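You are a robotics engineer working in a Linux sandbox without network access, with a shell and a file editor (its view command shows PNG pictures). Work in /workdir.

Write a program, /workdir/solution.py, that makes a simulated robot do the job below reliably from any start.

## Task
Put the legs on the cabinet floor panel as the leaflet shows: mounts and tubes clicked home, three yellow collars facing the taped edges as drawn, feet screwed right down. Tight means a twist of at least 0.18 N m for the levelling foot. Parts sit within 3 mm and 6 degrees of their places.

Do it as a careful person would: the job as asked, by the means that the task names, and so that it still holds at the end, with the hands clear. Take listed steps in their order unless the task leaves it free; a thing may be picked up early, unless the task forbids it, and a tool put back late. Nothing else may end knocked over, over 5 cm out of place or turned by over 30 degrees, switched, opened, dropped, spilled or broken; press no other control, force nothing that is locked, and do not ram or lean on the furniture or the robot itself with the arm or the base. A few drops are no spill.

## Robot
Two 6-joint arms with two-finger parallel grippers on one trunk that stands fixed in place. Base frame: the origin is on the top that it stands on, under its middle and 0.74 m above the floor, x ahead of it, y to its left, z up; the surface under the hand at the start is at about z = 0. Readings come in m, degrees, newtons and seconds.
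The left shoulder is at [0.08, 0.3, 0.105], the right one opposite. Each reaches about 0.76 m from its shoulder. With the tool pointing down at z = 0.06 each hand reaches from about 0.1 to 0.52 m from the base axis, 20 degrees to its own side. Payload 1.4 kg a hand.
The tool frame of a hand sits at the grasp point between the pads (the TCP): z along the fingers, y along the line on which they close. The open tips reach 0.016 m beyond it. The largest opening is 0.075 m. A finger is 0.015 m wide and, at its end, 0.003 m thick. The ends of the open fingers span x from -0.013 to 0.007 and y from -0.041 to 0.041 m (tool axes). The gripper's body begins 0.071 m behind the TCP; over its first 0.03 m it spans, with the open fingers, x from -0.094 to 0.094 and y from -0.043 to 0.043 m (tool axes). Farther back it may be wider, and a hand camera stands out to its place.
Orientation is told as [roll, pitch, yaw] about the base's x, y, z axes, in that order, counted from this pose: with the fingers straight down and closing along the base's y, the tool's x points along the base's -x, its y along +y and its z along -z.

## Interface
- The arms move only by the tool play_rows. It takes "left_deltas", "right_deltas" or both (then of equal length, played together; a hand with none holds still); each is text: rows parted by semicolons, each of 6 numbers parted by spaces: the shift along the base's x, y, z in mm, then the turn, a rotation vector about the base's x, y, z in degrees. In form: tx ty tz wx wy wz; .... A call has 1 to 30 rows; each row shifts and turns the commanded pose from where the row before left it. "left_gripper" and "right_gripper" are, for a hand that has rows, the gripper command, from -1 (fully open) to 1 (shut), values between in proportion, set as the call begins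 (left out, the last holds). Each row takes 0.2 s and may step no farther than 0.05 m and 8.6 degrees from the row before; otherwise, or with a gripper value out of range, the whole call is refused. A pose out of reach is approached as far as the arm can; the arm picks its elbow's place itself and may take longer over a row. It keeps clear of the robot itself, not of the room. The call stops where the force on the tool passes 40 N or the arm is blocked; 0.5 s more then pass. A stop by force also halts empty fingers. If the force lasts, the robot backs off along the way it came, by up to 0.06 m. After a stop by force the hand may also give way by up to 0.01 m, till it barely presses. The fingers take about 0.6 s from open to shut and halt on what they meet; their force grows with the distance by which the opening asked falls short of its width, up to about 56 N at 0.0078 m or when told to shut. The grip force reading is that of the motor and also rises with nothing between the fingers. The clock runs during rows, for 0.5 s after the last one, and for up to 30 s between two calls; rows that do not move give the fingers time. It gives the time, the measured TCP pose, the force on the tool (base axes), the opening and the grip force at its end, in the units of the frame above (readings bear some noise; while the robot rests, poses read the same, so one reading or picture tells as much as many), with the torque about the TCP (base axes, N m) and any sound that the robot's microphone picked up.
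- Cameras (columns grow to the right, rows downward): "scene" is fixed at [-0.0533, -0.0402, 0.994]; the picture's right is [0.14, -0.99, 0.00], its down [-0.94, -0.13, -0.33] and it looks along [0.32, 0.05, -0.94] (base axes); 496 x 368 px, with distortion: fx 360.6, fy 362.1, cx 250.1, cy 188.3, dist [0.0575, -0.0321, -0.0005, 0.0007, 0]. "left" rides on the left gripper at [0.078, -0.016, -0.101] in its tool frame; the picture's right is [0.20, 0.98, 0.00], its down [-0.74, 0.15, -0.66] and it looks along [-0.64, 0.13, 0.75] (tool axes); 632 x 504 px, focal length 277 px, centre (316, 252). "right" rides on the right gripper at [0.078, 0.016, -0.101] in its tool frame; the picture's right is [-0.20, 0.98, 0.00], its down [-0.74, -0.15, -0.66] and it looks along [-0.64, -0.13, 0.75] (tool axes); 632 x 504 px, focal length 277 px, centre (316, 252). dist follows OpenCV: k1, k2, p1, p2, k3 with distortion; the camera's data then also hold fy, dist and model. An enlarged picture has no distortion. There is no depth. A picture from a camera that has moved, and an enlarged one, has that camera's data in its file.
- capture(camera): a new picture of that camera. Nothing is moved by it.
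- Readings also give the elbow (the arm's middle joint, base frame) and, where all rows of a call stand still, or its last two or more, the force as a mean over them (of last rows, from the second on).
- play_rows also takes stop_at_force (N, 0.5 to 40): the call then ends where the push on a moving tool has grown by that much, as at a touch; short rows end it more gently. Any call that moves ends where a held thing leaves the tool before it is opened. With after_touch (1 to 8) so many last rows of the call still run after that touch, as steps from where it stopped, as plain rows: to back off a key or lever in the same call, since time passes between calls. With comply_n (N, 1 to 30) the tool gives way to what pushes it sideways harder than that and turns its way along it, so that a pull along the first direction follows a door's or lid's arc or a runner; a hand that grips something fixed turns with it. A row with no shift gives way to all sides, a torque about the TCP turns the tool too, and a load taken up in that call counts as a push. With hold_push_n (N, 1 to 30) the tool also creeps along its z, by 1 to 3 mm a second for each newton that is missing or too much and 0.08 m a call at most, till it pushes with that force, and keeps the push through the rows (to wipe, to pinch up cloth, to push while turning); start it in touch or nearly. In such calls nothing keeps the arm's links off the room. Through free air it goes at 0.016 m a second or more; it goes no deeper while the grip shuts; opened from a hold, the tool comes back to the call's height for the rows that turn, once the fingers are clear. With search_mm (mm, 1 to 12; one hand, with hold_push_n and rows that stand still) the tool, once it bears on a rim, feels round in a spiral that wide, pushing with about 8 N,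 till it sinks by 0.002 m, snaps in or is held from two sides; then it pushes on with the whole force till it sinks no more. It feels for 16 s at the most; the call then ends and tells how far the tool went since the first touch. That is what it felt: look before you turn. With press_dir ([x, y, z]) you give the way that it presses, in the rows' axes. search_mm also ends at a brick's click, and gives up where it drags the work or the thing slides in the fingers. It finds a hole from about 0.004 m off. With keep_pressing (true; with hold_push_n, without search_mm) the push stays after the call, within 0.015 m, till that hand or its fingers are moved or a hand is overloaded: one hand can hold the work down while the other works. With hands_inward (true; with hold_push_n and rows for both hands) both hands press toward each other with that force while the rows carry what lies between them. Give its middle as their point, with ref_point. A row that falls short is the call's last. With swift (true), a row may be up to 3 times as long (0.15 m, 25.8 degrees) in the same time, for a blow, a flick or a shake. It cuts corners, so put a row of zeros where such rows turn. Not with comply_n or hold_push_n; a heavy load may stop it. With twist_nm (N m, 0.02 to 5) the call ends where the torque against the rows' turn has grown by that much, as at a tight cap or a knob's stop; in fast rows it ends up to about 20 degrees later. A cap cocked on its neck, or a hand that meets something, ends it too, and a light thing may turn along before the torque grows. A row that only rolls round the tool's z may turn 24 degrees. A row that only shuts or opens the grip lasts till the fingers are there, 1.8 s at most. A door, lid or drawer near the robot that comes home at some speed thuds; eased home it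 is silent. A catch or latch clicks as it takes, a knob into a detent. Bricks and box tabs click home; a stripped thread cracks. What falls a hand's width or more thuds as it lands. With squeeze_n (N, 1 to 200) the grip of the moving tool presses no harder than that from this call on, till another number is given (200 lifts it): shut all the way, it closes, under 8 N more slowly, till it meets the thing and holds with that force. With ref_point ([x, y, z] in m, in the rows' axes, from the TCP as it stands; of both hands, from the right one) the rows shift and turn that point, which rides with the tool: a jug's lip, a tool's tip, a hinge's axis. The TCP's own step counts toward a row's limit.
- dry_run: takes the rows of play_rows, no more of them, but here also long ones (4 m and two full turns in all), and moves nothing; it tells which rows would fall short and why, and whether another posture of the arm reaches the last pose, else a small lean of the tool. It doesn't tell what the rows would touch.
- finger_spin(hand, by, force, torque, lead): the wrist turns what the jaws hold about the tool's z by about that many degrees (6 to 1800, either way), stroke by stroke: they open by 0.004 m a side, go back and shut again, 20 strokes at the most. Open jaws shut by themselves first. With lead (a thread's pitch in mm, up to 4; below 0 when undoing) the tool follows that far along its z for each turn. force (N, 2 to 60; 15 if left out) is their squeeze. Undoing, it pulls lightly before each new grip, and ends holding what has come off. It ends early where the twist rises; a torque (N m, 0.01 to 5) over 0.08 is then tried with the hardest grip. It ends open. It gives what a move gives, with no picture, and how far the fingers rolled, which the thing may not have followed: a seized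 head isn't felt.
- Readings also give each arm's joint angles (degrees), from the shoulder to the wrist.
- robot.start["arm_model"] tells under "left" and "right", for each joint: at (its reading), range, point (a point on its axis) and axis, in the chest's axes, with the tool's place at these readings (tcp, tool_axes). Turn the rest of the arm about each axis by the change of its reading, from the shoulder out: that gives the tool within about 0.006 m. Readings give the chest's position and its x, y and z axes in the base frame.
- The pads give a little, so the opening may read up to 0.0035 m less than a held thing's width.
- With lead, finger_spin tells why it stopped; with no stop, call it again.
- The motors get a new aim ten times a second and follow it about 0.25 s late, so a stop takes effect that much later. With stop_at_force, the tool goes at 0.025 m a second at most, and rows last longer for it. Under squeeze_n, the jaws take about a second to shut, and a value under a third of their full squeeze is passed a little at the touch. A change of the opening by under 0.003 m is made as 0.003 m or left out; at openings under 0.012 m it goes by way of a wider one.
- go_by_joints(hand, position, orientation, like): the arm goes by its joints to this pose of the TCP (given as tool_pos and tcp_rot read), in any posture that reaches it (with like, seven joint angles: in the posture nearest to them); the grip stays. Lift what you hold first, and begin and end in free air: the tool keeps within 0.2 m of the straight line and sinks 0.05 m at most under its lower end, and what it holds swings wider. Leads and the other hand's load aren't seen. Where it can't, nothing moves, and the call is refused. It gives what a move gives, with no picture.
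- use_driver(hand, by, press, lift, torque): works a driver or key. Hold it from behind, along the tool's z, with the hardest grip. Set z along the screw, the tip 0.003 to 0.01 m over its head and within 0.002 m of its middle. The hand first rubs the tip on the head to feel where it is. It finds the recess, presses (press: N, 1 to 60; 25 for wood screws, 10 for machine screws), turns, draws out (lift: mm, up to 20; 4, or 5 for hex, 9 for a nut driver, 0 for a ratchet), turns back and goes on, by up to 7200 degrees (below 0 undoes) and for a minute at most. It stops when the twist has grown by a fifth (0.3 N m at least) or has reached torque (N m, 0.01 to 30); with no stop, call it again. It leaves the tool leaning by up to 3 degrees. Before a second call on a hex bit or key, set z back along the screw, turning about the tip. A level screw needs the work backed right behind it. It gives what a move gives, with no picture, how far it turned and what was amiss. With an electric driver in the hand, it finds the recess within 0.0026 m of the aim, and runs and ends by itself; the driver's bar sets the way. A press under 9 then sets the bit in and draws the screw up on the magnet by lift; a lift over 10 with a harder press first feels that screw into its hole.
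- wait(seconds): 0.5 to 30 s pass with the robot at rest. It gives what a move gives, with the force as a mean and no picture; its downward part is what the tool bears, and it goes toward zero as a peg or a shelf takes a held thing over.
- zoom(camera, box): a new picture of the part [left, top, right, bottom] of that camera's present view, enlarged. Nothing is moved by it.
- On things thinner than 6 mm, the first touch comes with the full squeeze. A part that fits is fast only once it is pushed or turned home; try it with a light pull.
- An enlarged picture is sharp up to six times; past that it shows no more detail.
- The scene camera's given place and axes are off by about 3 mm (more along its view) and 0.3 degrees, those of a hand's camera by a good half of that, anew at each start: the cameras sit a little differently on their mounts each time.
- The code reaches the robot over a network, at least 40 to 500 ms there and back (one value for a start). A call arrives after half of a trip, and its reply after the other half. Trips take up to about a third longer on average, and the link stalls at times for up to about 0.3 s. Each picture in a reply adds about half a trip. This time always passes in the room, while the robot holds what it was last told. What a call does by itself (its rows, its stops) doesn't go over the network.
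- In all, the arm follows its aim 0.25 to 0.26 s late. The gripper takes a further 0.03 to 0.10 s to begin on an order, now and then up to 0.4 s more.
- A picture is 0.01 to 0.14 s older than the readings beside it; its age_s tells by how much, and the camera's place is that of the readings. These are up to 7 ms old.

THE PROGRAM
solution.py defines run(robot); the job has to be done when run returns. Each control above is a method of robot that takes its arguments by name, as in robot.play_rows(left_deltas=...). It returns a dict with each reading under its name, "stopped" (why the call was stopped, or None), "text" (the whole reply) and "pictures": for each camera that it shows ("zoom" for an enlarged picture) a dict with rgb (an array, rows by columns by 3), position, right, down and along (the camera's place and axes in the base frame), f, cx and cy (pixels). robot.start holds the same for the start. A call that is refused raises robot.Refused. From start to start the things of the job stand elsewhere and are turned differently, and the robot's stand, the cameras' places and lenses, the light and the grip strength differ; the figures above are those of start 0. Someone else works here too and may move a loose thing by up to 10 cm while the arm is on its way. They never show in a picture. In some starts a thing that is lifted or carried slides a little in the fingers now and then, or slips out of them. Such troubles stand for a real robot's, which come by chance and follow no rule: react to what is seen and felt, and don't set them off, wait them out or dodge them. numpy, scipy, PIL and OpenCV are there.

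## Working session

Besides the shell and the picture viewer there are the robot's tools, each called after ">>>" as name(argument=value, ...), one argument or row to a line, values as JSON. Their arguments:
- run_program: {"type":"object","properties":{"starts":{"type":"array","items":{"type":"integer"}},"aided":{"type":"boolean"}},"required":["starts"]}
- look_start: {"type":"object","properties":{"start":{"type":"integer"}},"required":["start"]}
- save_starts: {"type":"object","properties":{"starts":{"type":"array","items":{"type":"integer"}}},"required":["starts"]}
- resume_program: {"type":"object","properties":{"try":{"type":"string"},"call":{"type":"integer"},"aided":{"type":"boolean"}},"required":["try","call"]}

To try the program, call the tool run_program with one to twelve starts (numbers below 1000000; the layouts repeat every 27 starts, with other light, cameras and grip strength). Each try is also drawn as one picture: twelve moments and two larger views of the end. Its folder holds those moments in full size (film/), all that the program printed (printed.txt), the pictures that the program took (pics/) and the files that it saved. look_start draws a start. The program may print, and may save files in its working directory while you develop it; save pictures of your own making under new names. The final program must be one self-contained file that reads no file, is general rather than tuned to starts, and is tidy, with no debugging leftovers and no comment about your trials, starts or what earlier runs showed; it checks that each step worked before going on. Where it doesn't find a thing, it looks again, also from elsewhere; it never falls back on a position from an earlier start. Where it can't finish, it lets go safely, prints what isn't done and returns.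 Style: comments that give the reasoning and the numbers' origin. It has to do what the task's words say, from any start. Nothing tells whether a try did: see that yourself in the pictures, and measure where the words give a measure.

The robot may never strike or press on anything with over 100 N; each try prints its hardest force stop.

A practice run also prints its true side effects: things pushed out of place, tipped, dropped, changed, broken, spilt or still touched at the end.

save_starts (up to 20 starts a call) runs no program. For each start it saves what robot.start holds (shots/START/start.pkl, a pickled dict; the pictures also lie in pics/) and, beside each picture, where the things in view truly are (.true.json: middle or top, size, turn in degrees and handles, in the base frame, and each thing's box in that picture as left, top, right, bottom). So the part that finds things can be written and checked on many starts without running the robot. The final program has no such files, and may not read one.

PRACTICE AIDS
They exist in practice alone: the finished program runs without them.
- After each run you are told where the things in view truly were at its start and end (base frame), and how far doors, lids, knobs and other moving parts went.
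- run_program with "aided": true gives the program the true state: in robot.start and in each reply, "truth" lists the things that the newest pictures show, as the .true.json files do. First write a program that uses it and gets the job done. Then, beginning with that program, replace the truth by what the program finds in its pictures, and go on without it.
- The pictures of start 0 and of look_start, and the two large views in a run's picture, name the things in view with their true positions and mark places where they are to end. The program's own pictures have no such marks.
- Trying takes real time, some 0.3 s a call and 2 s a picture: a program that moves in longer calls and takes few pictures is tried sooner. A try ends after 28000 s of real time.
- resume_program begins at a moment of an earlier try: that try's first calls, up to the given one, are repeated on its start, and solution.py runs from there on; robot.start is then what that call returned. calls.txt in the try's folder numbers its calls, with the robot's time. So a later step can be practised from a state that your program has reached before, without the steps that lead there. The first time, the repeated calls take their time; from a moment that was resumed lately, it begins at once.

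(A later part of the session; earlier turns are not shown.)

>>> run_program(
  starts=[1,2,3,5,6,7,8,10,11,12,13,14],
  aided=true,
)

```text
start 1: the program ran to its end; ended at 1847 s after 1059 calls; force stops 0; side effects: none; picture: runs/036_start1/film.png
truly, at the start (base frame, m): cabinet floor panel middle [0.345, 0.148, 0.009], turned -87.0 degrees; plinth collar middle [0.406, 0.336, 0.012], turned -71.0 degrees; plinth collar middle [0.404, 0.423, 0.012], turned -111.0 degrees; plinth collar middle [0.478, 0.378, 0.012], turned -4.0 degrees; leg mount middle [0.157, 0.302, 0.018], turned -100.0 degrees; leg tube middle [0.388, -0.037, 0.052], turned -99.0 degrees; levelling foot middle [0.144, 0.007, 0.021], turned -105.0 degrees; leg mount middle [0.151, 0.44, 0.018], turned -114.0 degrees; leg tube middle [0.389, -0.166, 0.052], turned -85.0 degrees; levelling foot middle [0.123, -0.114, 0.021], turned -95.0 degrees; leg mount middle [0.271, 0.346, 0.018], turned -59.0 degrees; leg tube middle [0.451, -0.032, 0.052], turned -96.0 degrees; levelling foot middle [0.299, -0.044, 0.021], turned -104.0 degrees; leg mount middle [0.248, 0.456, 0.018], turned -83.0 degrees; leg tube middle [0.591, -0.072, 0.052], turned -56.0 degrees; levelling foot middle [0.213, -0.079, 0.021], turned -60.0 degrees
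truly, at the end (base frame, m): cabinet floor panel middle [0.345, 0.148, 0.009], turned -87.0 degrees; plinth collar middle [0.255, 0.052, 0.096], turned -88.0 degrees; plinth collar middle [0.245, 0.236, 0.096], turned -88.0 degrees; plinth collar middle [0.438, 0.054, 0.096], turned 3.0 degrees; leg mount middle [0.262, 0.052, 0.027], turned -177.0 degrees; levelling foot middle [0.262, 0.052, 0.121], turned -85.0 degrees; leg mount middle [0.253, 0.236, 0.027], turned -87.0 degrees; leg tube middle [0.262, 0.052, 0.074], turned -49.0 degrees; levelling foot middle [0.429, 0.244, 0.121], turned -23.0 degrees; leg mount middle [0.429, 0.244, 0.027], turned -87.0 degrees; leg tube middle [0.429, 0.244, 0.074], turned -64.0 degrees; levelling foot middle [0.253, 0.236, 0.121], turned -80.0 degrees; leg mount middle [0.438, 0.06, 0.027], turned -177.0 degrees; leg tube middle [0.438, 0.06, 0.074], turned -86.0 degrees; levelling foot middle [0.438, 0.06, 0.121], turned -20.0 degrees; blanking module middle [0.23, -0.314, 0.033], turned -90.0 degrees
Done: four legs are clicked home, with their collars and tight feet.

start 2: the program ran to its end; ended at 1667 s after 1101 calls; force stops 0; side effects: none; picture: runs/036_start2/film.png
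truly, at the start (base frame, m): cabinet floor panel middle [0.313, 0.137, 0.009], turned -85.0 degrees; plinth collar middle [0.38, 0.326, 0.012], turned -85.0 degrees; plinth collar middle [0.446, 0.436, 0.012], turned -106.0 degrees; plinth collar middle [0.469, 0.329, 0.012], turned 12.0 degrees; leg mount middle [0.183, 0.347, 0.018], turned -62.0 degrees; leg tube middle [0.378, -0.046, 0.052], turned -93.0 degrees; levelling foot middle [0.189, -0.058, 0.021], turned -99.0 degrees; leg mount middle [0.167, 0.442, 0.018], turned -120.0 degrees; leg tube middle [0.381, -0.109, 0.052], turned -101.0 degrees; levelling foot middle [0.089, -0.098, 0.021], turned -60.0 degrees; leg mount middle [0.293, 0.349, 0.018], turned -93.0 degrees; leg tube middle [0.471, -0.049, 0.052], turned -119.0 degrees; levelling foot middle [0.289, -0.061, 0.021], turned -89.0 degrees; leg mount middle [0.305, 0.437, 0.018], turned -73.0 degrees; leg tube middle [0.549, -0.047, 0.052], turned -52.0 degrees; levelling foot middle [0.25, -0.162, 0.021], turned -111.0 degrees
truly, at the end (base frame, m): cabinet floor panel middle [0.314, 0.137, 0.009], turned -86.0 degrees; plinth collar middle [0.213, 0.223, 0.096], turned -87.0 degrees; plinth collar middle [0.227, 0.04, 0.096], turned -86.0 degrees; plinth collar middle [0.41, 0.045, 0.096], turned 4.0 degrees; leg mount middle [0.234, 0.039, 0.027], turned -176.0 degrees; leg tube middle [0.395, 0.236, 0.074], turned -25.0 degrees; levelling foot middle [0.395, 0.236, 0.121], turned -48.0 degrees; leg mount middle [0.395, 0.236, 0.027], turned -86.0 degrees; levelling foot middle [0.219, 0.223, 0.121], turned 3.0 degrees; leg mount middle [0.219, 0.223, 0.027], turned -86.0 degrees; leg tube middle [0.234, 0.039, 0.074], turned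 -90.0 degrees; levelling foot middle [0.234, 0.039, 0.121], turned -73.0 degrees; leg mount middle [0.409, 0.052, 0.027], turned -86.0 degrees; leg tube middle [0.409, 0.052, 0.074], turned 18.0 degrees; levelling foot middle [0.409, 0.052, 0.121], turned -78.0 degrees; blanking module middle [0.23, -0.314, 0.033], turned -90.0 degrees
Looking again: the left hand is held up 5 mm short.
Done: four legs are clicked home, with their collars and tight feet.

start 3: the program ran to its end; ended at 4045 s after 2745 calls; force stops 0; side effects: none; picture: runs/036_start3/film.png
truly, at the start (base frame, m): cabinet floor panel middle [0.35, 0.036, 0.009], turned -88.0 degrees; plinth collar middle [0.412, 0.243, 0.012], turned -76.0 degrees; plinth collar middle [0.437, 0.351, 0.012], turned -120.0 degrees; plinth collar middle [0.492, 0.231, 0.012], turned 3.0 degrees; leg mount middle [0.123, 0.195, 0.018], turned -97.0 degrees; leg tube middle [0.383, -0.159, 0.052], turned -81.0 degrees; levelling foot middle [0.122, -0.12, 0.021], turned -70.0 degrees; leg mount middle [0.21, 0.281, 0.018], turned -106.0 degrees; leg tube middle [0.393, -0.256, 0.052], turned -94.0 degrees; levelling foot middle [0.206, -0.229, 0.021], turned -105.0 degrees; leg mount middle [0.311, 0.243, 0.018], turned -82.0 degrees; leg tube middle [0.469, -0.145, 0.052], turned -106.0 degrees; levelling foot middle [0.306, -0.164, 0.021], turned -90.0 degrees; leg mount middle [0.319, 0.326, 0.018], turned -83.0 degrees; leg tube middle [0.497, -0.229, 0.052], turned -75.0 degrees; levelling foot middle [0.305, -0.257, 0.021], turned -87.0 degrees
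truly, at the end (base frame, m): cabinet floor panel middle [0.353, 0.034, 0.009], turned -87.0 degrees; plinth collar middle [0.265, -0.065, 0.096], turned -85.0 degrees; plinth collar middle [0.447, -0.059, 0.096], turned 3.0 degrees; plinth collar middle [0.255, 0.121, 0.096], turned -87.0 degrees; leg mount middle [0.261, 0.121, 0.027], turned -88.0 degrees; leg tube middle [0.436, 0.131, 0.074], turned -69.0 degrees; levelling foot middle [0.261, 0.121, 0.121], turned -14.0 degrees; leg mount middle [0.447, -0.053, 0.027], turned -177.0 degrees; leg tube middle [0.271, -0.063, 0.074], turned -47.0 degrees; levelling foot middle [0.171, -0.076, 0.021], turned -27.0 degrees; leg mount middle [0.436, 0.131, 0.027], turned -87.0 degrees; leg tube middle [0.447, -0.053, 0.074], turned -91.0 degrees; levelling foot middle [0.436, 0.131, 0.121], turned 146.0 degrees; leg mount middle [0.271, -0.063, 0.027], turned -177.0 degrees; leg tube middle [0.261, 0.121, 0.074], turned -17.0 degrees; levelling foot middle [0.271, -0.063, 0.13], turned 54.0 degrees
Not done: a foot isn't fitted; a foot isn't tight.

start 5: the program ran to its end; ended at 1876 s after 1125 calls; force stops 0; side effects: none; picture: runs/036_start5/film.png
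truly, at the start (base frame, m): cabinet floor panel middle [0.328, 0.134, 0.009], turned -87.0 degrees; plinth collar middle [0.396, 0.338, 0.012], turned -83.0 degrees; plinth collar middle [0.404, 0.451, 0.012], turned -116.0 degrees; plinth collar middle [0.486, 0.338, 0.012], turned -31.0 degrees; leg mount middle [0.179, 0.347, 0.018], turned -104.0 degrees; leg tube middle [0.389, -0.049, 0.052], turned -94.0 degrees; levelling foot middle [0.13, -0.02, 0.021], turned -111.0 degrees; leg mount middle [0.229, 0.444, 0.018], turned -99.0 degrees; leg tube middle [0.389, -0.128, 0.052], turned -87.0 degrees; levelling foot middle [0.209, -0.168, 0.021], turned -94.0 degrees; leg mount middle [0.287, 0.355, 0.018], turned -100.0 degrees; leg tube middle [0.459, -0.062, 0.052], turned -90.0 degrees; levelling foot middle [0.291, -0.055, 0.021], turned -86.0 degrees; leg mount middle [0.321, 0.448, 0.018], turned -88.0 degrees; leg tube middle [0.454, -0.126, 0.052], turned -102.0 degrees; levelling foot middle [0.288, -0.137, 0.021], turned -83.0 degrees
truly, at the end (base frame, m): cabinet floor panel middle [0.328, 0.134, 0.009], turned -87.0 degrees; plinth collar middle [0.239, 0.039, 0.096], turned -88.0 degrees; plinth collar middle [0.421, 0.042, 0.096], turned 1.0 degrees; plinth collar middle [0.229, 0.222, 0.096], turned -88.0 degrees; leg mount middle [0.236, 0.222, 0.027], turned -178.0 degrees; leg tube middle [0.236, 0.222, 0.074], turned -77.0 degrees; levelling foot middle [0.246, 0.039, 0.121], turned -87.0 degrees; leg mount middle [0.421, 0.047, 0.027], turned 93.0 degrees; leg tube middle [0.246, 0.039, 0.074], turned -45.0 degrees; levelling foot middle [0.412, 0.231, 0.121], turned -32.0 degrees; leg mount middle [0.246, 0.039, 0.027], turned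 -178.0 degrees; leg tube middle [0.412, 0.231, 0.074], turned -36.0 degrees; levelling foot middle [0.236, 0.222, 0.121], turned 2.0 degrees; leg mount middle [0.412, 0.231, 0.027], turned -178.0 degrees; leg tube middle [0.421, 0.047, 0.074], turned -71.0 degrees; levelling foot middle [0.421, 0.047, 0.121], turned -59.0 degrees
Looking again: the left hand is held up 5 mm short.
Looking again: the right hand is held up 6 mm short.
Done: four legs are clicked home, with their collars and tight feet.

start 6: the program ran to its end; ended at 4401 s after 2749 calls; force stops 0; side effects: none; picture: runs/036_start6/film.png
truly, at the start (base frame, m): cabinet floor panel middle [0.304, 0.038, 0.009], turned -94.0 degrees; plinth collar middle [0.421, 0.222, 0.012], turned -88.0 degrees; plinth collar middle [0.352, 0.355, 0.012], turned -91.0 degrees; plinth collar middle [0.484, 0.212, 0.012], turned 1.0 degrees; leg mount middle [0.156, 0.236, 0.018], turned -93.0 degrees; leg tube middle [0.397, -0.156, 0.052], turned -86.0 degrees; levelling foot middle [0.189, -0.153, 0.021], turned -82.0 degrees; leg mount middle [0.163, 0.331, 0.018], turned -94.0 degrees; leg tube middle [0.392, -0.234, 0.052], turned -85.0 degrees; levelling foot middle [0.229, -0.271, 0.021], turned -101.0 degrees; leg mount middle [0.282, 0.242, 0.018], turned -112.0 degrees; leg tube middle [0.492, -0.144, 0.052], turned -92.0 degrees; levelling foot middle [0.298, -0.153, 0.021], turned -92.0 degrees; leg mount middle [0.248, 0.328, 0.018], turned -88.0 degrees; leg tube middle [0.499, -0.221, 0.052], turned -84.0 degrees; levelling foot middle [0.316, -0.255, 0.021], turned -61.0 degrees
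truly, at the end (base frame, m): cabinet floor panel middle [0.304, 0.037, 0.009], turned -94.0 degrees; plinth collar middle [0.205, -0.049, 0.096], turned -92.0 degrees; plinth collar middle [0.216, 0.136, 0.096], turned -94.0 degrees; plinth collar middle [0.387, -0.067, 0.096], turned -2.0 degrees; leg mount middle [0.212, -0.049, 0.027], turned 176.0 degrees; leg tube middle [0.399, 0.123, 0.074], turned -6.0 degrees; levelling foot middle [0.223, 0.134, 0.121], turned -65.0 degrees; leg mount middle [0.223, 0.134, 0.027], turned 176.0 degrees; leg tube middle [0.212, -0.049, 0.074], turned -36.0 degrees; levelling foot middle [0.229, -0.271, 0.021], turned -101.0 degrees; leg mount middle [0.387, -0.06, 0.027], turned 177.0 degrees; levelling foot middle [0.399, 0.123, 0.121], turned -29.0 degrees; leg mount middle [0.399, 0.123, 0.027], turned -94.0 degrees; leg tube middle [0.387, -0.06, 0.074], turned -59.0 degrees; levelling foot middle [0.306, 0.039, 0.039], turned -95.0 degrees; rail end stop middle [0.235, -0.324, 0.019], turned -90.0 degrees
Not done: a collar isn't checked; a foot isn't fitted.

start 7: the program ran to its end; ended at 2426 s after 1648 calls; force stops 0; side effects: none; picture: runs/036_start7/film.png
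truly, at the start (base frame, m): cabinet floor panel middle [0.292, 0.152, 0.009], turned -88.0 degrees; plinth collar middle [0.374, 0.333, 0.012], turned -89.0 degrees; plinth collar middle [0.458, 0.426, 0.012], turned -86.0 degrees; plinth collar middle [0.499, 0.355, 0.012], turned 23.0 degrees; leg mount middle [0.202, 0.34, 0.018], turned -72.0 degrees; leg tube middle [0.476, 0.053, 0.052], turned -86.0 degrees; levelling foot middle [0.104, 0.009, 0.021], turned -88.0 degrees; leg mount middle [0.177, 0.439, 0.018], turned -94.0 degrees; leg tube middle [0.396, -0.117, 0.052], turned -86.0 degrees; levelling foot middle [0.106, -0.088, 0.021], turned -67.0 degrees; leg mount middle [0.3, 0.335, 0.018], turned -95.0 degrees; leg tube middle [0.474, -0.032, 0.052], turned -71.0 degrees; levelling foot middle [0.252, -0.048, 0.021], turned -98.0 degrees; leg mount middle [0.277, 0.449, 0.018], turned -87.0 degrees; leg tube middle [0.485, -0.147, 0.052], turned -101.0 degrees; levelling foot middle [0.307, -0.155, 0.021], turned -95.0 degrees
truly, at the end (base frame, m): cabinet floor panel middle [0.293, 0.152, 0.009], turned -88.0 degrees; plinth collar middle [0.202, 0.056, 0.096], turned -88.0 degrees; plinth collar middle [0.196, 0.24, 0.096], turned -88.0 degrees; plinth collar middle [0.384, 0.057, 0.096], turned 3.0 degrees; leg mount middle [0.209, 0.057, 0.027], turned -178.0 degrees; leg tube middle [0.203, 0.241, 0.074], turned -62.0 degrees; levelling foot middle [0.209, 0.057, 0.121], turned -89.0 degrees; leg mount middle [0.379, 0.246, 0.027], turned -178.0 degrees; leg tube middle [0.209, 0.057, 0.074], turned -42.0 degrees; levelling foot middle [0.169, -0.149, 0.02], turned -68.0 degrees; leg mount middle [0.203, 0.241, 0.027], turned -88.0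 degrees; leg tube middle [0.379, 0.246, 0.074], turned -48.0 degrees; levelling foot middle [0.379, 0.246, 0.121], turned -67.0 degrees; leg mount middle [0.385, 0.062, 0.027], turned -178.0 degrees; leg tube middle [0.385, 0.062, 0.074], turned -72.0 degrees; levelling foot middle [0.385, 0.062, 0.121], turned -69.0 degrees
Looking again: a foot isn't where it was.
Looking again: there is no foot within reach.
Looking again: there is no foot within reach.
Looking again: there is no foot within reach.
Looking again: there is no foot within reach.
Looking again: there is no foot within reach.
Looking again: there is no foot within reach.
Looking again: there is no foot within reach.
Looking again: there is no foot within reach.
Looking again: there is no foot within reach.
Looking again: there is no foot within reach.
Looking again: there is no foot within reach.
Looking again: there is no foot within reach.
Not done: a foot isn't fitted.

start 8: the program ran to its end; ended at 1712 s after 1064 calls; force stops 0; side effects: none; picture: runs/036_start8/film.png
truly, at the start (base frame, m): cabinet floor panel middle [0.327, 0.034, 0.009], turned -89.0 degrees; plinth collar middle [0.415, 0.211, 0.012], turned -79.0 degrees; plinth collar middle [0.465, 0.332, 0.012], turned -122.0 degrees; plinth collar middle [0.51, 0.152, 0.012], turned 21.0 degrees; leg mount middle [0.164, 0.232, 0.018], turned -81.0 degrees; leg tube middle [0.401, -0.143, 0.052], turned -85.0 degrees; levelling foot middle [0.135, -0.083, 0.021], turned -61.0 degrees; leg mount middle [0.186, 0.344, 0.018], turned -96.0 degrees; leg tube middle [0.398, -0.253, 0.052], turned -101.0 degrees; levelling foot middle [0.228, -0.161, 0.021], turned -94.0 degrees; leg mount middle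 [0.318, 0.238, 0.018], turned -97.0 degrees; leg tube middle [0.483, -0.152, 0.052], turned -99.0 degrees; levelling foot middle [0.336, -0.154, 0.021], turned -89.0 degrees; leg mount middle [0.309, 0.339, 0.018], turned -94.0 degrees; leg tube middle [0.509, -0.24, 0.052], turned -86.0 degrees; levelling foot middle [0.253, -0.259, 0.021], turned -108.0 degrees
truly, at the end (base frame, m): cabinet floor panel middle [0.327, 0.034, 0.009], turned -89.0 degrees; plinth collar middle [0.233, 0.127, 0.096], turned -90.0 degrees; plinth collar middle [0.234, -0.058, 0.096], turned -89.0 degrees; plinth collar middle [0.417, -0.063, 0.096], turned 1.0 degrees; leg mount middle [0.415, 0.127, 0.027], turned -89.0 degrees; leg tube middle [0.415, 0.127, 0.074], turned -78.0 degrees; levelling foot middle [0.239, 0.126, 0.121], turned 19.0 degrees; leg mount middle [0.239, 0.126, 0.027], turned -90.0 degrees; levelling foot middle [0.415, 0.127, 0.121], turned -63.0 degrees; leg mount middle [0.241, -0.058, 0.027], turned -179.0 degrees; leg tube middle [0.417, -0.057, 0.074], turned -86.0 degrees; levelling foot middle [0.417, -0.057, 0.121], turned -81.0 degrees; leg mount middle [0.417, -0.057, 0.027], turned -179.0 degrees; leg tube middle [0.239, 0.126, 0.074], turned -21.0 degrees; levelling foot middle [0.241, -0.058, 0.121], turned -28.0 degrees; rail end stop middle [0.235, -0.324, 0.019], turned -90.0 degrees
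Looking again: the right hand is held up 5 mm short.
Done: four legs are clicked home, with their collars and tight feet.

start 10: the program ran to its end; ended at 1051 s after 539 calls; force stops 0; side effects: none; picture: runs/036_start10/film.png
truly, at the start (base frame, m): cabinet floor panel middle [0.336, 0.05, 0.009], turned -95.0 degrees; plinth collar middle [0.418, 0.248, 0.012], turned -93.0 degrees; plinth collar middle [0.42, 0.323, 0.012], turned -128.0 degrees; plinth collar middle [0.492, 0.264, 0.012], turned -4.0 degrees; leg mount middle [0.173, 0.256, 0.018], turned -93.0 degrees; leg tube middle [0.383, -0.158, 0.052], turned -99.0 degrees; levelling foot middle [0.11, -0.122, 0.021], turned -73.0 degrees; leg mount middle [0.158, 0.337, 0.018], turned -91.0 degrees; leg tube middle [0.376, -0.249, 0.053], turned -90.0 degrees; levelling foot middle [0.205, -0.179, 0.021], turned -77.0 degrees; leg mount middle [0.292, 0.251, 0.018], turned -96.0 degrees; leg tube middle [0.495, -0.144, 0.052], turned -75.0 degrees; levelling foot middle [0.291, -0.151, 0.021], turned -97.0 degrees; leg mount middle [0.281, 0.333, 0.018], turned -101.0 degrees; leg tube middle [0.491, -0.236, 0.052], turned -68.0 degrees; levelling foot middle [0.257, -0.262, 0.021], turned -90.0 degrees
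truly, at the end (base frame, m): cabinet floor panel middle [0.336, 0.051, 0.009], turned -95.0 degrees; plinth collar middle [0.418, 0.248, 0.012], turned -93.0 degrees; plinth collar middle [0.42, 0.323, 0.012], turned -128.0 degrees; plinth collar middle [0.492, 0.264, 0.012], turned -4.0 degrees; leg mount middle [0.241, -0.033, 0.027], turned 175.0 degrees; leg tube middle [0.383, -0.158, 0.052], turned -99.0 degrees; levelling foot middle [0.11, -0.122, 0.021], turned -73.0 degrees; leg mount middle [0.158, 0.337, 0.018], turned -91.0 degrees; leg tube middle [0.377, -0.252, 0.052], turned -90.0 degrees; levelling foot middle [0.205, -0.179, 0.021], turned -77.0 degrees; leg mount middle [0.258, 0.15, 0.027], turned -95.0 degrees; leg tube middle [0.495, -0.144, 0.052], turned -75.0 degrees; levelling foot middle [0.291, -0.151, 0.021], turned -97.0 degrees; leg mount middle [0.433, 0.134, 0.027], turned -95.0 degrees; leg tube middle [0.491, -0.236, 0.052], turned -68.0 degrees; levelling foot middle [0.257, -0.262, 0.021], turned -90.0 degrees
Looking again: there is no mount within reach.
Looking again: there is no mount within reach.
Looking again: there is no mount within reach.
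Looking again: there is no mount within reach.
Looking again: there is no mount within reach.
Looking again: there is no mount within reach.
Looking again: there is no mount within reach.
Looking again: there is no mount within reach.
Looking again: there is no mount within reach.
Looking again: there is no mount within reach.
Looking again: there is no mount within reach.
Looking again: there is no mount within reach.
Looking again: there is no mount within reach.
Not done: a collar isn't fitted; a foot isn't fitted; a mount isn't fitted; a tube isn't fitted.

start 11: the program ran to its end; ended at 4811 s after 3180 calls; force stops 0; side effects: none; picture: runs/036_start11/film.png
truly, at the start (base frame, m): cabinet floor panel middle [0.288, 0.131, 0.009], turned -90.0 degrees; plinth collar middle [0.391, 0.344, 0.012], turned -68.0 degrees; plinth collar middle [0.479, 0.439, 0.012], turned -132.0 degrees; plinth collar middle [0.488, 0.32, 0.012], turned -17.0 degrees; leg mount middle [0.168, 0.323, 0.018], turned -83.0 degrees; leg tube middle [0.381, -0.041, 0.052], turned -98.0 degrees; levelling foot middle [0.084, 0.054, 0.021], turned -86.0 degrees; leg mount middle [0.202, 0.435, 0.018], turned -119.0 degrees; leg tube middle [0.38, -0.109, 0.052], turned -108.0 degrees; levelling foot middle [0.165, -0.108, 0.021], turned -63.0 degrees; leg mount middle [0.304, 0.321, 0.018], turned -63.0 degrees; leg tube middle [0.474, 0.011, 0.052], turned -115.0 degrees; levelling foot middle [0.279, -0.052, 0.021], turned -86.0 degrees; leg mount middle [0.325, 0.43, 0.018], turned -82.0 degrees; leg tube middle [0.473, -0.151, 0.052], turned -81.0 degrees; levelling foot middle [0.261, -0.134, 0.021], turned -104.0 degrees
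truly, at the end (base frame, m): cabinet floor panel middle [0.287, 0.132, 0.009], turned -90.0 degrees; plinth collar middle [0.195, 0.04, 0.096], turned -91.0 degrees; plinth collar middle [0.192, 0.224, 0.096], turned -90.0 degrees; plinth collar middle [0.377, 0.034, 0.096], turned 1.0 degrees; leg mount middle [0.2, 0.223, 0.027], turned -90.0 degrees; leg tube middle [0.2, 0.223, 0.074], turned -67.0 degrees; levelling foot middle [0.084, 0.054, 0.021], turned -86.0 degrees; leg mount middle [0.377, 0.041, 0.027], turned 90.0 degrees; leg tube middle [0.201, 0.039, 0.074], turned -109.0 degrees; levelling foot middle [0.376, 0.225, 0.13], turned -64.0 degrees; leg mount middle [0.376, 0.225, 0.027], turned -89.0 degrees; leg tube middle [0.376, 0.225, 0.074], turned -65.0 degrees; levelling foot middle [0.201, 0.039, 0.121], turned -67.0 degrees; leg mount middle [0.201, 0.039, 0.027], turned 179.0 degrees; leg tube middle [0.377, 0.041, 0.074], turned -54.0 degrees; levelling foot middle [0.2, 0.223, 0.121], turned -72.0 degrees
Not done: a foot isn't fitted; a foot isn't tight.

start 12: the program ran to its end; ended at 2117 s after 1332 calls; force stops 0; side effects: none; picture: runs/036_start12/film.png
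truly, at the start (base frame, m): cabinet floor panel middle [0.302, 0.138, 0.009], turned -92.0 degrees; plinth collar middle [0.489, 0.236, 0.012], turned -93.0 degrees; plinth collar middle [0.392, 0.32, 0.012], turned -124.0 degrees; plinth collar middle [0.431, 0.429, 0.012], turned 32.0 degrees; leg mount middle [0.194, 0.351, 0.018], turned -99.0 degrees; leg tube middle [0.37, -0.047, 0.052], turned -93.0 degrees; levelling foot middle [0.217, -0.046, 0.021], turned -95.0 degrees; leg mount middle [0.153, 0.447, 0.018], turned -119.0 degrees; leg tube middle [0.377, -0.149, 0.052], turned -106.0 degrees; levelling foot middle [0.166, -0.126, 0.021], turned -78.0 degrees; leg mount middle [0.297, 0.35, 0.018], turned -112.0 degrees; leg tube middle [0.494, -0.058, 0.052], turned -104.0 degrees; levelling foot middle [0.295, -0.046, 0.021], turned -97.0 degrees; leg mount middle [0.32, 0.453, 0.018], turned -100.0 degrees; leg tube middle [0.478, -0.169, 0.052], turned -72.0 degrees; levelling foot middle [0.282, -0.148, 0.021], turned -65.0 degrees
truly, at the end (base frame, m): cabinet floor panel middle [0.302, 0.139, 0.009], turned -92.0 degrees; plinth collar middle [0.387, 0.038, 0.096], turned -3.0 degrees; plinth collar middle [0.209, 0.234, 0.096], turned -96.0 degrees; plinth collar middle [0.206, 0.051, 0.096], turned -93.0 degrees; leg mount middle [0.394, 0.228, 0.027], turned 178.0 degrees; leg tube middle [0.218, 0.233, 0.074], turned -65.0 degrees; levelling foot middle [0.212, 0.05, 0.121], turned -127.0 degrees; leg mount middle [0.218, 0.233, 0.027], turned -92.0 degrees; leg tube middle [0.394, 0.228, 0.074], turned -68.0 degrees; levelling foot middle [0.394, 0.228, 0.121], turned -18.0 degrees; leg mount middle [0.388, 0.044, 0.027], turned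 -92.0 degrees; leg tube middle [0.388, 0.044, 0.074], turned -83.0 degrees; levelling foot middle [0.218, 0.233, 0.121], turned -102.0 degrees; leg mount middle [0.212, 0.05, 0.027], turned 88.0 degrees; leg tube middle [0.212, 0.05, 0.074], turned -28.0 degrees; levelling foot middle [0.388, 0.044, 0.121], turned -49.0 degrees
Done: four legs are clicked home, with their collars and tight feet.

start 13: the program ran to its end; ended at 1746 s after 1096 calls; force stops 0; side effects: none; picture: runs/036_start13/film.png
truly, at the start (base frame, m): cabinet floor panel middle [0.282, 0.062, 0.009], turned -90.0 degrees; plinth collar middle [0.469, 0.144, 0.012], turned -69.0 degrees; plinth collar middle [0.462, 0.335, 0.012], turned -71.0 degrees; plinth collar middle [0.56, 0.249, 0.012], turned 16.0 degrees; leg mount middle [0.094, 0.154, 0.018], turned -75.0 degrees; leg tube middle [0.381, -0.147, 0.052], turned -71.0 degrees; levelling foot middle [0.138, -0.14, 0.021], turned -78.0 degrees; leg mount middle [0.155, 0.301, 0.018], turned -87.0 degrees; leg tube middle [0.39, -0.258, 0.052], turned -92.0 degrees; levelling foot middle [0.228, -0.228, 0.021], turned -59.0 degrees; leg mount middle [0.3, 0.251, 0.018], turned -91.0 degrees; leg tube middle [0.459, -0.143, 0.052], turned -62.0 degrees; levelling foot middle [0.308, -0.134, 0.021], turned -87.0 degrees; leg mount middle [0.261, 0.346, 0.018], turned -101.0 degrees; leg tube middle [0.498, -0.215, 0.052], turned -74.0 degrees; levelling foot middle [0.311, -0.241, 0.021], turned -86.0 degrees
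truly, at the end (base frame, m): cabinet floor panel middle [0.282, 0.063, 0.009], turned -90.0 degrees; plinth collar middle [0.188, -0.029, 0.096], turned -89.0 degrees; plinth collar middle [0.188, 0.155, 0.096], turned -91.0 degrees; plinth collar middle [0.371, -0.035, 0.096], turned 0.0 degrees; leg mount middle [0.196, -0.029, 0.027], turned -90.0 degrees; leg tube middle [0.37, 0.156, 0.074], turned -70.0 degrees; levelling foot middle [0.194, 0.155, 0.121], turned -40.0 degrees; leg mount middle [0.194, 0.155, 0.027], turned 180.0 degrees; leg tube middle [0.196, -0.029, 0.074], turned -38.0 degrees; levelling foot middle [0.372, -0.028, 0.121], turned -24.0 degrees; leg mount middle [0.372, -0.028, 0.027], turned -89.0 degrees; leg tube middle [0.372, -0.028, 0.074], turned -43.0 degrees; levelling foot middle [0.37, 0.156, 0.121], turned -27.0 degrees; leg mount middle [0.37, 0.156, 0.027], turned -90.0 degrees; leg tube middle [0.194, 0.155, 0.074], turned -20.0 degrees; levelling foot middle [0.196, -0.029, 0.121], turned -76.0 degrees
Looking again: stopped in row 9 (left hand): the held thing left the tool; the commanded pose is now the measured one.
Looking again: the right hand is held up 5 mm short.
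Done: four legs are clicked home, with their collars and tight feet.

start 14: the program ran to its end; ended at 1951 s after 1264 calls; force stops 0; side effects: none; picture: runs/036_start14/film.png
truly, at the start (base frame, m): cabinet floor panel middle [0.356, 0.054, 0.009], turned -93.0 degrees; plinth collar middle [0.419, 0.237, 0.012], turned -57.0 degrees; plinth collar middle [0.4, 0.355, 0.012], turned -84.0 degrees; plinth collar middle [0.497, 0.241, 0.012], turned -1.0 degrees; leg mount middle [0.151, 0.188, 0.018], turned -73.0 degrees; leg tube middle [0.372, -0.145, 0.052], turned -89.0 degrees; levelling foot middle [0.092, -0.094, 0.021], turned -71.0 degrees; leg mount middle [0.165, 0.286, 0.018], turned -80.0 degrees; leg tube middle [0.382, -0.24, 0.052], turned -98.0 degrees; levelling foot middle [0.201, -0.225, 0.021], turned -55.0 degrees; leg mount middle [0.263, 0.247, 0.018], turned -82.0 degrees; leg tube middle [0.432, -0.129, 0.052], turned -96.0 degrees; levelling foot middle [0.306, -0.147, 0.021], turned -95.0 degrees; leg mount middle [0.312, 0.352, 0.018], turned -78.0 degrees; leg tube middle [0.465, -0.246, 0.052], turned -67.0 degrees; levelling foot middle [0.306, -0.237, 0.021], turned -98.0 degrees
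truly, at the end (base frame, m): cabinet floor panel middle [0.357, 0.057, 0.009], turned -91.0 degrees; plinth collar middle [0.262, -0.033, 0.096], turned -92.0 degrees; plinth collar middle [0.443, -0.044, 0.096], turned -2.0 degrees; plinth collar middle [0.266, 0.151, 0.096], turned -91.0 degrees; leg mount middle [0.448, 0.146, 0.027], turned -91.0 degrees; leg tube middle [0.448, 0.146, 0.074], turned -27.0 degrees; levelling foot middle [0.272, 0.151, 0.121], turned -22.0 degrees; leg mount middle [0.272, 0.151, 0.027], turned -92.0 degrees; levelling foot middle [0.268, -0.033, 0.121], turned -2.0 degrees; leg mount middle [0.268, -0.033, 0.027], turned 178.0 degrees; leg tube middle [0.444, -0.037, 0.074], turned -83.0 degrees; levelling foot middle [0.448, 0.146, 0.121], turned -86.0 degrees; leg mount middle [0.444, -0.037, 0.027], turned 88.0 degrees; leg tube middle [0.272, 0.151, 0.074], turned -11.0 degrees; levelling foot middle [0.444, -0.037, 0.121], turned -58.0 degrees; rail end stop middle [0.235, -0.324, 0.019], turned -90.0 degrees
Looking again: the right hand is held up 6 mm short.
Looking again: the left hand is held up 5 mm short.
Looking again: stopped in row 10 (right hand): the arm was blocked; the commanded pose is now the measured one.
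Done: four legs are clicked home, with their collars and tight feet.
```

```bash
cd /workdir; for i in 3 6 11; do echo "== $i"; grep "MOVE\|TROUBLE\|pop\|snap\|stopped\|^end\|   collar" runs/036_start$i/log.txt | sed 's/  */ /g' | cut -c1-130 | head -60 | tail -42; done
```

```text
== 3
MOVE collar None left 6.5 [444.03 346.87 -0.97] lean 7 t 576.7 plans 0
MOVE collar 0 right 1.7 [312.81 32.6 18. ] lean 25 t 437.6 plans 0
 collar 0 0.9 -0.6
 collar 2 -0.7 -0.6
 collar 3 1.1 -3.8
MOVE foot 3 left 0.4 [ 121.62 -121.24 -0.47] lean 15 t 688.6 plans 0
 collar 3 -1.1 -4.7
MOVE foot 2 right 1.0 [ 304.33 -258.59 -0.75] lean 8 t 677.4 plans 0
 ! 700 heard : pop
 ! 724 heard : snap
 collar 2 -0.1 -1.1
MOVE foot 2 right 0.5 [ 205.33 -229.89 -1.37] lean 8 t 1109.9 plans 0
 ! 824 heard : pop
 ! 853 heard : snap
 collar 2 -0.6 -1.2
MOVE foot 2 right 0.4 [ 305.72 -165.2 -0.17] lean 15 t 1300.3 plans 0
 ! 939 heard : pop
 ! 963 heard : snap
 collar 2 -0.4 -1.3
MOVE foot 2 right 0.4 [ 349.25 -155.3 0. ] lean 15 t 1457.4 plans 0
 ! 1043 heard : pop
 ! 1065 heard : snap
 collar 2 -0.5 -1.2
MOVE foot 2 right 0.4 [ 349.45 -154.4 0. ] lean 15 t 1617.3 plans 0
 ! 1152 heard : pop
 ! 1174 heard : snap
 collar 2 0.9 -0.7
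MOVE foot 2 right 0.5 [350.84 34.26 18. ] lean 15 t 1765.7 plans 0
 ! 1256 heard : pop
 ! 1277 heard : snap
 collar 2 0.6 -2.3
MOVE foot 1 left 0.7 [ 232.54 -159.21 0. ] lean 20 t 950.3 plans 0
 ! 1369 heard : pop
 ! 1370 heard : snap
MOVE foot 2 right 0.7 [354.12 -4.93 18. ] lean 8 t 1933.8 plans 0
 ! 1521 heard : pop
 ! 1542 heard : snap
 collar 2 0.8 -2.3
MOVE foot 2 right 0.5 [352.35 34.88 18. ] lean 15 t 2338.6 plans 0
 ! 1620 heard : pop
 ! 1645 heard : snap
 collar 2 1.1 -3.2
== 6
MOVE collar 0 left 10.5 [484.43 221.22 1.13] lean 30 t 615.9 plans 0
 collar 0 -0.3 -0.8
 collar 2 0.2 -0.2
 collar 3 -1.3 -1.8
MOVE foot 3 left 0.4 [ 190.7 -152.3 -0.14] lean 15 t 709.1 plans 0
 collar 3 0.1 -4.2
MOVE foot 1 left 0.7 [ 299.77 -152.12 0. ] lean 20 t 966.8 plans 0
 ! 671 heard : pop
 ! 672 heard : snap
MOVE foot 2 right 0.9 [ 318.16 -253.53 0.2 ] lean 8 t 701.0 plans 0
 ! 786 heard : pop
 ! 846 heard : snap
 collar 2 0.2 -0.7
MOVE foot 2 left 0.4 [304.66 39.23 18. ] lean 15 t 1188.8 plans 0
 ! 896 heard : pop
 ! 954 heard : snap
 collar 2 0.5 -0.2
MOVE foot 2 left 0.4 [304.81 38.64 18. ] lean 15 t 1394.5 plans 0
 ! 1005 heard : pop
 ! 1062 heard : snap
 collar 2 3.1 -2.7
 collar 2 -1.2 -0.8
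MOVE foot 2 left 0.4 [305.46 39.5 18. ] lean 15 t 1570.9 plans 0
 ! 1133 heard : pop
 ! 1200 heard : snap
 collar 2 3.2 -2.6
 collar 2 -0.1 -0.8
MOVE foot 2 left 0.4 [305.17 39.89 18. ] lean 15 t 1774.7 plans 0
 ! 1267 heard : pop
 ! 1333 heard : snap
 collar 2 1.0 0.3
MOVE foot 2 left 0.4 [305.3 39.27 18. ] lean 15 t 1981.6 plans 0
 ! 1381 heard : pop
 ! 1446 heard : snap
 collar 2 -0.0 0.0
MOVE foot 2 left 0.4 [305.93 39.28 18. ] lean 15 t 2163.0 plans 0
 ! 1496 heard : pop
 ! 1565 heard : snap
 collar 2 0.2 0.3
MOVE foot 2 left 0.4 [306.54 39.02 18. ] lean 15 t 2345.9 plans 0
 ! 1616 heard : pop
 ! 1679 heard : snap
== 11
MOVE collar 2 left 0.4 [397.58 342.54 1.31] lean 8 t 570.5 plans 0
MOVE collar 3 left 1.6 [485.9 431. -0.7] lean 8 t 619.0 plans 0
MOVE collar 0 left 2.7 [490.69 322.38 0.93] lean 20 t 669.2 plans 0
 collar 0 -0.1 -3.5
 collar 2 0.1 -1.2
 collar 3 -0.6 -1.0
MOVE foot 2 right 0.4 [276.96 -55.42 -0.52] lean 15 t 487.4 plans 0
 collar 2 1.7 -0.8
MOVE foot 3 left 0.4 [ 259.54 -136.85 -0.65] lean 15 t 981.8 plans 0
 collar 3 -0.4 -1.3
MOVE foot 1 left 0.4 [ 163.04 -111.03 -0.93] lean 15 t 1214.1 plans 0
 ! 850 heard : pop
 ! 909 heard : snap
MOVE foot 1 left 0.4 [288.56 127.01 18. ] lean 15 t 1370.3 plans 0
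 ! 949 heard : pop
 ! 1007 heard : snap
MOVE foot 1 left 0.4 [289.82 126.62 18. ] lean 15 t 1520.0 plans 0
 ! 1049 heard : pop
 ! 1086 heard : snap
MOVE foot 1 left 0.4 [288.12 127.22 18. ] lean 15 t 1667.2 plans 0
 ! 1145 heard : pop
 ! 1170 heard : snap
MOVE foot 1 left 0.4 [288.41 127.09 18. ] lean 15 t 1811.9 plans 0
 ! 1237 heard : pop
 ! 1257 heard : snap
MOVE foot 1 left 0.4 [288.79 127.86 18. ] lean 15 t 1957.0 plans 0
 ! 1346 heard : pop
 ! 1385 heard : snap
MOVE foot 1 left 0.4 [289.81 126.94 18. ] lean 15 t 2141.5 plans 0
 ! 1466 heard : pop
 ! 1496 heard : snap
MOVE foot 1 left 0.4 [288.74 126.11 18. ] lean 15 t 2328.5 plans 0
 ! 1573 heard : pop
 ! 1595 heard : snap
MOVE foot 1 left 0.4 [286.79 127.32 18. ] lean 15 t 2473.1 plans 0
 ! 1672 heard : pop
 ! 1693 heard : snap
MOVE foot 1 left 0.4 [287.76 126.42 18. ] lean 15 t 2618.1 plans 0
 ! 1762 heard : pop
 ! 1789 heard : snap
MOVE foot 1 left 0.4 [288.4 127.37 18. ] lean 15 t 2767.9 plans 0
 ! 1865 heard : pop
```

```bash
cd /workdir && f=runs/036_start11/log.txt; n=$(grep -n "! 850 heard" $f | cut -d: -f1); sed -n "$((n-48)),$((n+3))p" $f | sed 's/  */ /g' | cut -c1-150; echo ......; n=$(grep -n "! 949 heard" $f | cut -d: -f1); sed -n "$((n-28)),$((n+3))p" $f | sed 's/  */ /g' | cut -c1-150
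```

```text
 turn 59.1 1053 True [ 0.7 -2.5 9.4] [ 0.11 -0.01 0.09] [-1.28 0.11 -1.97] 8
 turn 1.0 1054 True [ 1. -2.1 10.6] [0.02 0.03 0.12] [-1.1 0.1 -1.98] 8
 turn 1.4 1055 True [ 0.8 -0.6 12.5] [0.01 0.16 0.13] [-1.18 -0.01 -1.69] 8
 turn 0.9 1056 True [-0.8 -1.9 10.3] [ 0.09 -0.09 0.09] [-1.02 -0.13 -2.28] 8
 true 786 leg tube 3 [ 0. -1. 74. 22.]
 turn 1.3 1057 True [-0.3 -1. 12. ] [0.02 0. 0.12] [-1.1 -0.03 -2.19] 8
 turn 1.4 1059 True [ 0. -3.8 13. ] [0.22 0.13 0.25] [-0.81 0.04 -2.21] 8
 turn 1.1 1060 True [ 0.9 -1.8 11.8] [0.07 0.02 0.2 ] [-1.02 0.14 -2.4 ] 8
 turn 1.1 1061 True [-0.1 -2.3 11.2] [ 0.08 -0.05 0.19] [-0.95 0.14 -2.42] 8
 turn 1.2 1062 True [-1.7 -3.7 11.6] [ 0.28 -0.14 0.28] [-0.98 0.23 -2.43] 8
 turn 1.4 1063 True [-0.8 -2. 11.7] [ 0.1 -0.07 0.21] [-0.88 0.14 -2.43] 8
 turn 1.0 1064 True [-2.2 -1.4 11.4] [ 0.11 -0.16 0.2 ] [-0.92 0.23 -2.46] 8
 turn 1.3 1066 True [-1.1 -2. 10.7] [ 0.13 -0.16 0.22] [-1.12 -0.07 -2.46] 8
 turn 0.7 1067 True [-0.1 -0.9 11.5] [-0.03 -0.03 0.23] [-0.97 0.15 -2.45] 8
 turn 1.5 1068 True [-2.2 -2.9 9. ] [ 0. -0.03 0.29] [-1.35 0.24 -2.47] 8
 turn 1.3 1069 True [-0.4 -1.5 11.6] [ 0.12 -0.07 0.24] [-1.14 -0.15 -2.28] 8
 turn 1.4 1071 True [-0.8 -1.5 9. ] [-0.12 -0.17 0.27] [-1.07 -0.16 -2.55] 8
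 turn 0.9 1072 True [ 0.7 -2.7 12.1] [ 0.04 -0.11 0.37] [-0.99 0.03 -2.28] 8
 turn 1.5 1073 True [-1.5 -1.2 10.1] [-0.01 -0.03 0.23] [-1.2 -0.15 -2.57] 8
 turn 1.2 1074 True [-1. -1.8 10.2] [ 0.02 -0.02 0.29] [-1.11 0.14 -2.57] 8
 turn 1.2 1076 True [-1.4 -1.9 10.9] [ 0.08 -0.07 0.31] [-1.03 0.24 -2.56] 8
 turn 1.5 1077 True [-0.9 -4.4 11.7] [ 0.19 -0.09 0.38] [-1.57 0.44 -2.58] 8
 turn 1.4 1078 True [-1.7 -2.2 10.2] [ 0.08 -0.07 0.31] [-1.08 0.32 -2.58] 8
 turn 0.7 1079 True [-2.3 -1.4 10. ] [ 0.01 -0.15 0.4 ] [-0.79 -0.07 -2.58] 8
 turn 0.4 1080 True [-2.2 -3.5 9.7] [ 0.3 -0.47 0.67] [-1.01 0.22 -2.5 ] 8
 true 806 leg tube 3 [ 0. -1. 74. 23.]
 panel 0.86 2.17 [-0.44 -1.24 -0.21] 0.11
 fitted foot 3 0.99 0.08 [-0.31 -0.35 0.31] 30.5
@ 807 cpu 87 real 1754
 panel 0.83 2.53 [-0.12 -0.18 -0.4 ] -0.17
 fitted collar 3 0.77 0.18 [ 0.27 -0.19 -1.27] -0.4
 collar 3 -0.4 -1.3
@ 811 cpu 88 real 1757
MOVE foot 1 left 0.4 [ 163.04 -111.03 -0.93] lean 15 t 1214.1 plans 0
 loose 0.57 0.18 [-0.41 0.06 1.25] -3.8
 grip 0.0529 [-0.1 -2. 1.3] [ 0.33 -0.06 1.05]
 held 0.82 0.09 [-0.66 -0.04 -0.16] [ 0.24 -0.28 0.5 ] y 0.03
 panel 0.88 1.23 [0.09 0.93 0.62] 0.05
 aim (0, 0) [-0.44 -0.31 29.41]
 sunk 12 [ 0.66 -0.32 16.92] [ 1.6 -0.4 1.4]
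 home 17.5 [ 1.6 -0.4 1.4] 8
@ 835 cpu 92 real 1785
 stance left 20 350 60 3.5
 panel 0.85 1.12 [0.23 1.15 0.82] 0.17
 fitted foot 1 0.9 0.12 [-0.1 -0.08 8.99] 70.6
 panel 1.0 0.73 [-0.37 -0.03 0.02] -0.07
 fitted foot 1 0.98 0.12 [-0.17 -0.25 9.44] 72.0
 aimed 3 [ 0.32 0.44 -0.02]
 ! 850 heard : pop
 hold [-0.05 -0.14 0.12] 0.0529 [-1.1 0.4 1.1]
 true 851 leg tube 1 [ 0. 0. 74. 25.]
 true 852 leg tube 1 [ 0. 0. 74. 24.]
......
 held 0.87 0.13 [-1.82 0.35 -0.1 ] [-0.17 -0.81 0.18] y -0.02
 stance left 8 350 0 15.1
 panel 0.87 1.04 [0.16 0.63 0.2 ] -0.06
 fitted tube 1 0.96 0.12 [ 0.17 0.04 -0.59] 72.2
 panel 0.95 1.14 [ 0.08 -0.08 0.53] -0.05
 fitted tube 1 0.97 0.13 [ 0.2 0.1 -0.41] 71.1
 aimed 0 [0.99 0.32 1.48]
 hold [0.97 0.65 0.88] 0.0335 [ 0.5 -0.1 0.6]
 press 8 [ 1.6 -0.3 7.4] 122.3 7
 ! 909 heard : snap
 press 16 [-0.8 -1.4 13.1] 121.1 8
@ 911 cpu 96 real 1920
MOVE foot 1 left 0.4 [288.56 127.01 18. ] lean 15 t 1370.3 plans 0
 loose 0.87 0.18 [-0.83 0.35 -0.34] -3.8
 grip 0.0526 [ 0.5 -0.3 1.6] [0.33 0.13 1.15]
 held 0.79 0.08 [-0.44 0.1 -0.37] [-0.14 -0.23 0.18] y -0.02
 panel 0.86 1.09 [ 0.31 -0.01 0.51] 0.02
 aim (0, 0) [-0.24 -0.12 29.71]
 sunk 14 [ 0.52 -0.31 16.53] [ 0.5 -0.9 0.2]
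 home 17.0 [ 0.5 -0.9 0.2] 8
@ 935 cpu 100 real 1945
 stance left 20 350 60 3.5
 panel 0.85 1.15 [ 0.14 -0.06 0.77] 0.05
 fitted foot 1 0.87 0.13 [-0.09 -0.01 8.78] 67.8
 panel 1.0 0.75 [-0.78 0.23 0.12] -0.05
 fitted foot 1 0.98 0.11 [-0.15 -0.19 9.31] 64.0
 aimed 1 [-0.56 0.49 -0.17]
 hold [-0.37 0.53 0.16] 0.053 [0.9 0.4 0. ]
 ! 949 heard : pop
 turn 119.2 119 True [-2.2 0.1 11.7] [-0.01 -0.1 0.06] [-0.2 -0.54 -2.66] 7
@ 950 cpu 101 real 1967
 stance left 20 350 60 3.5
```

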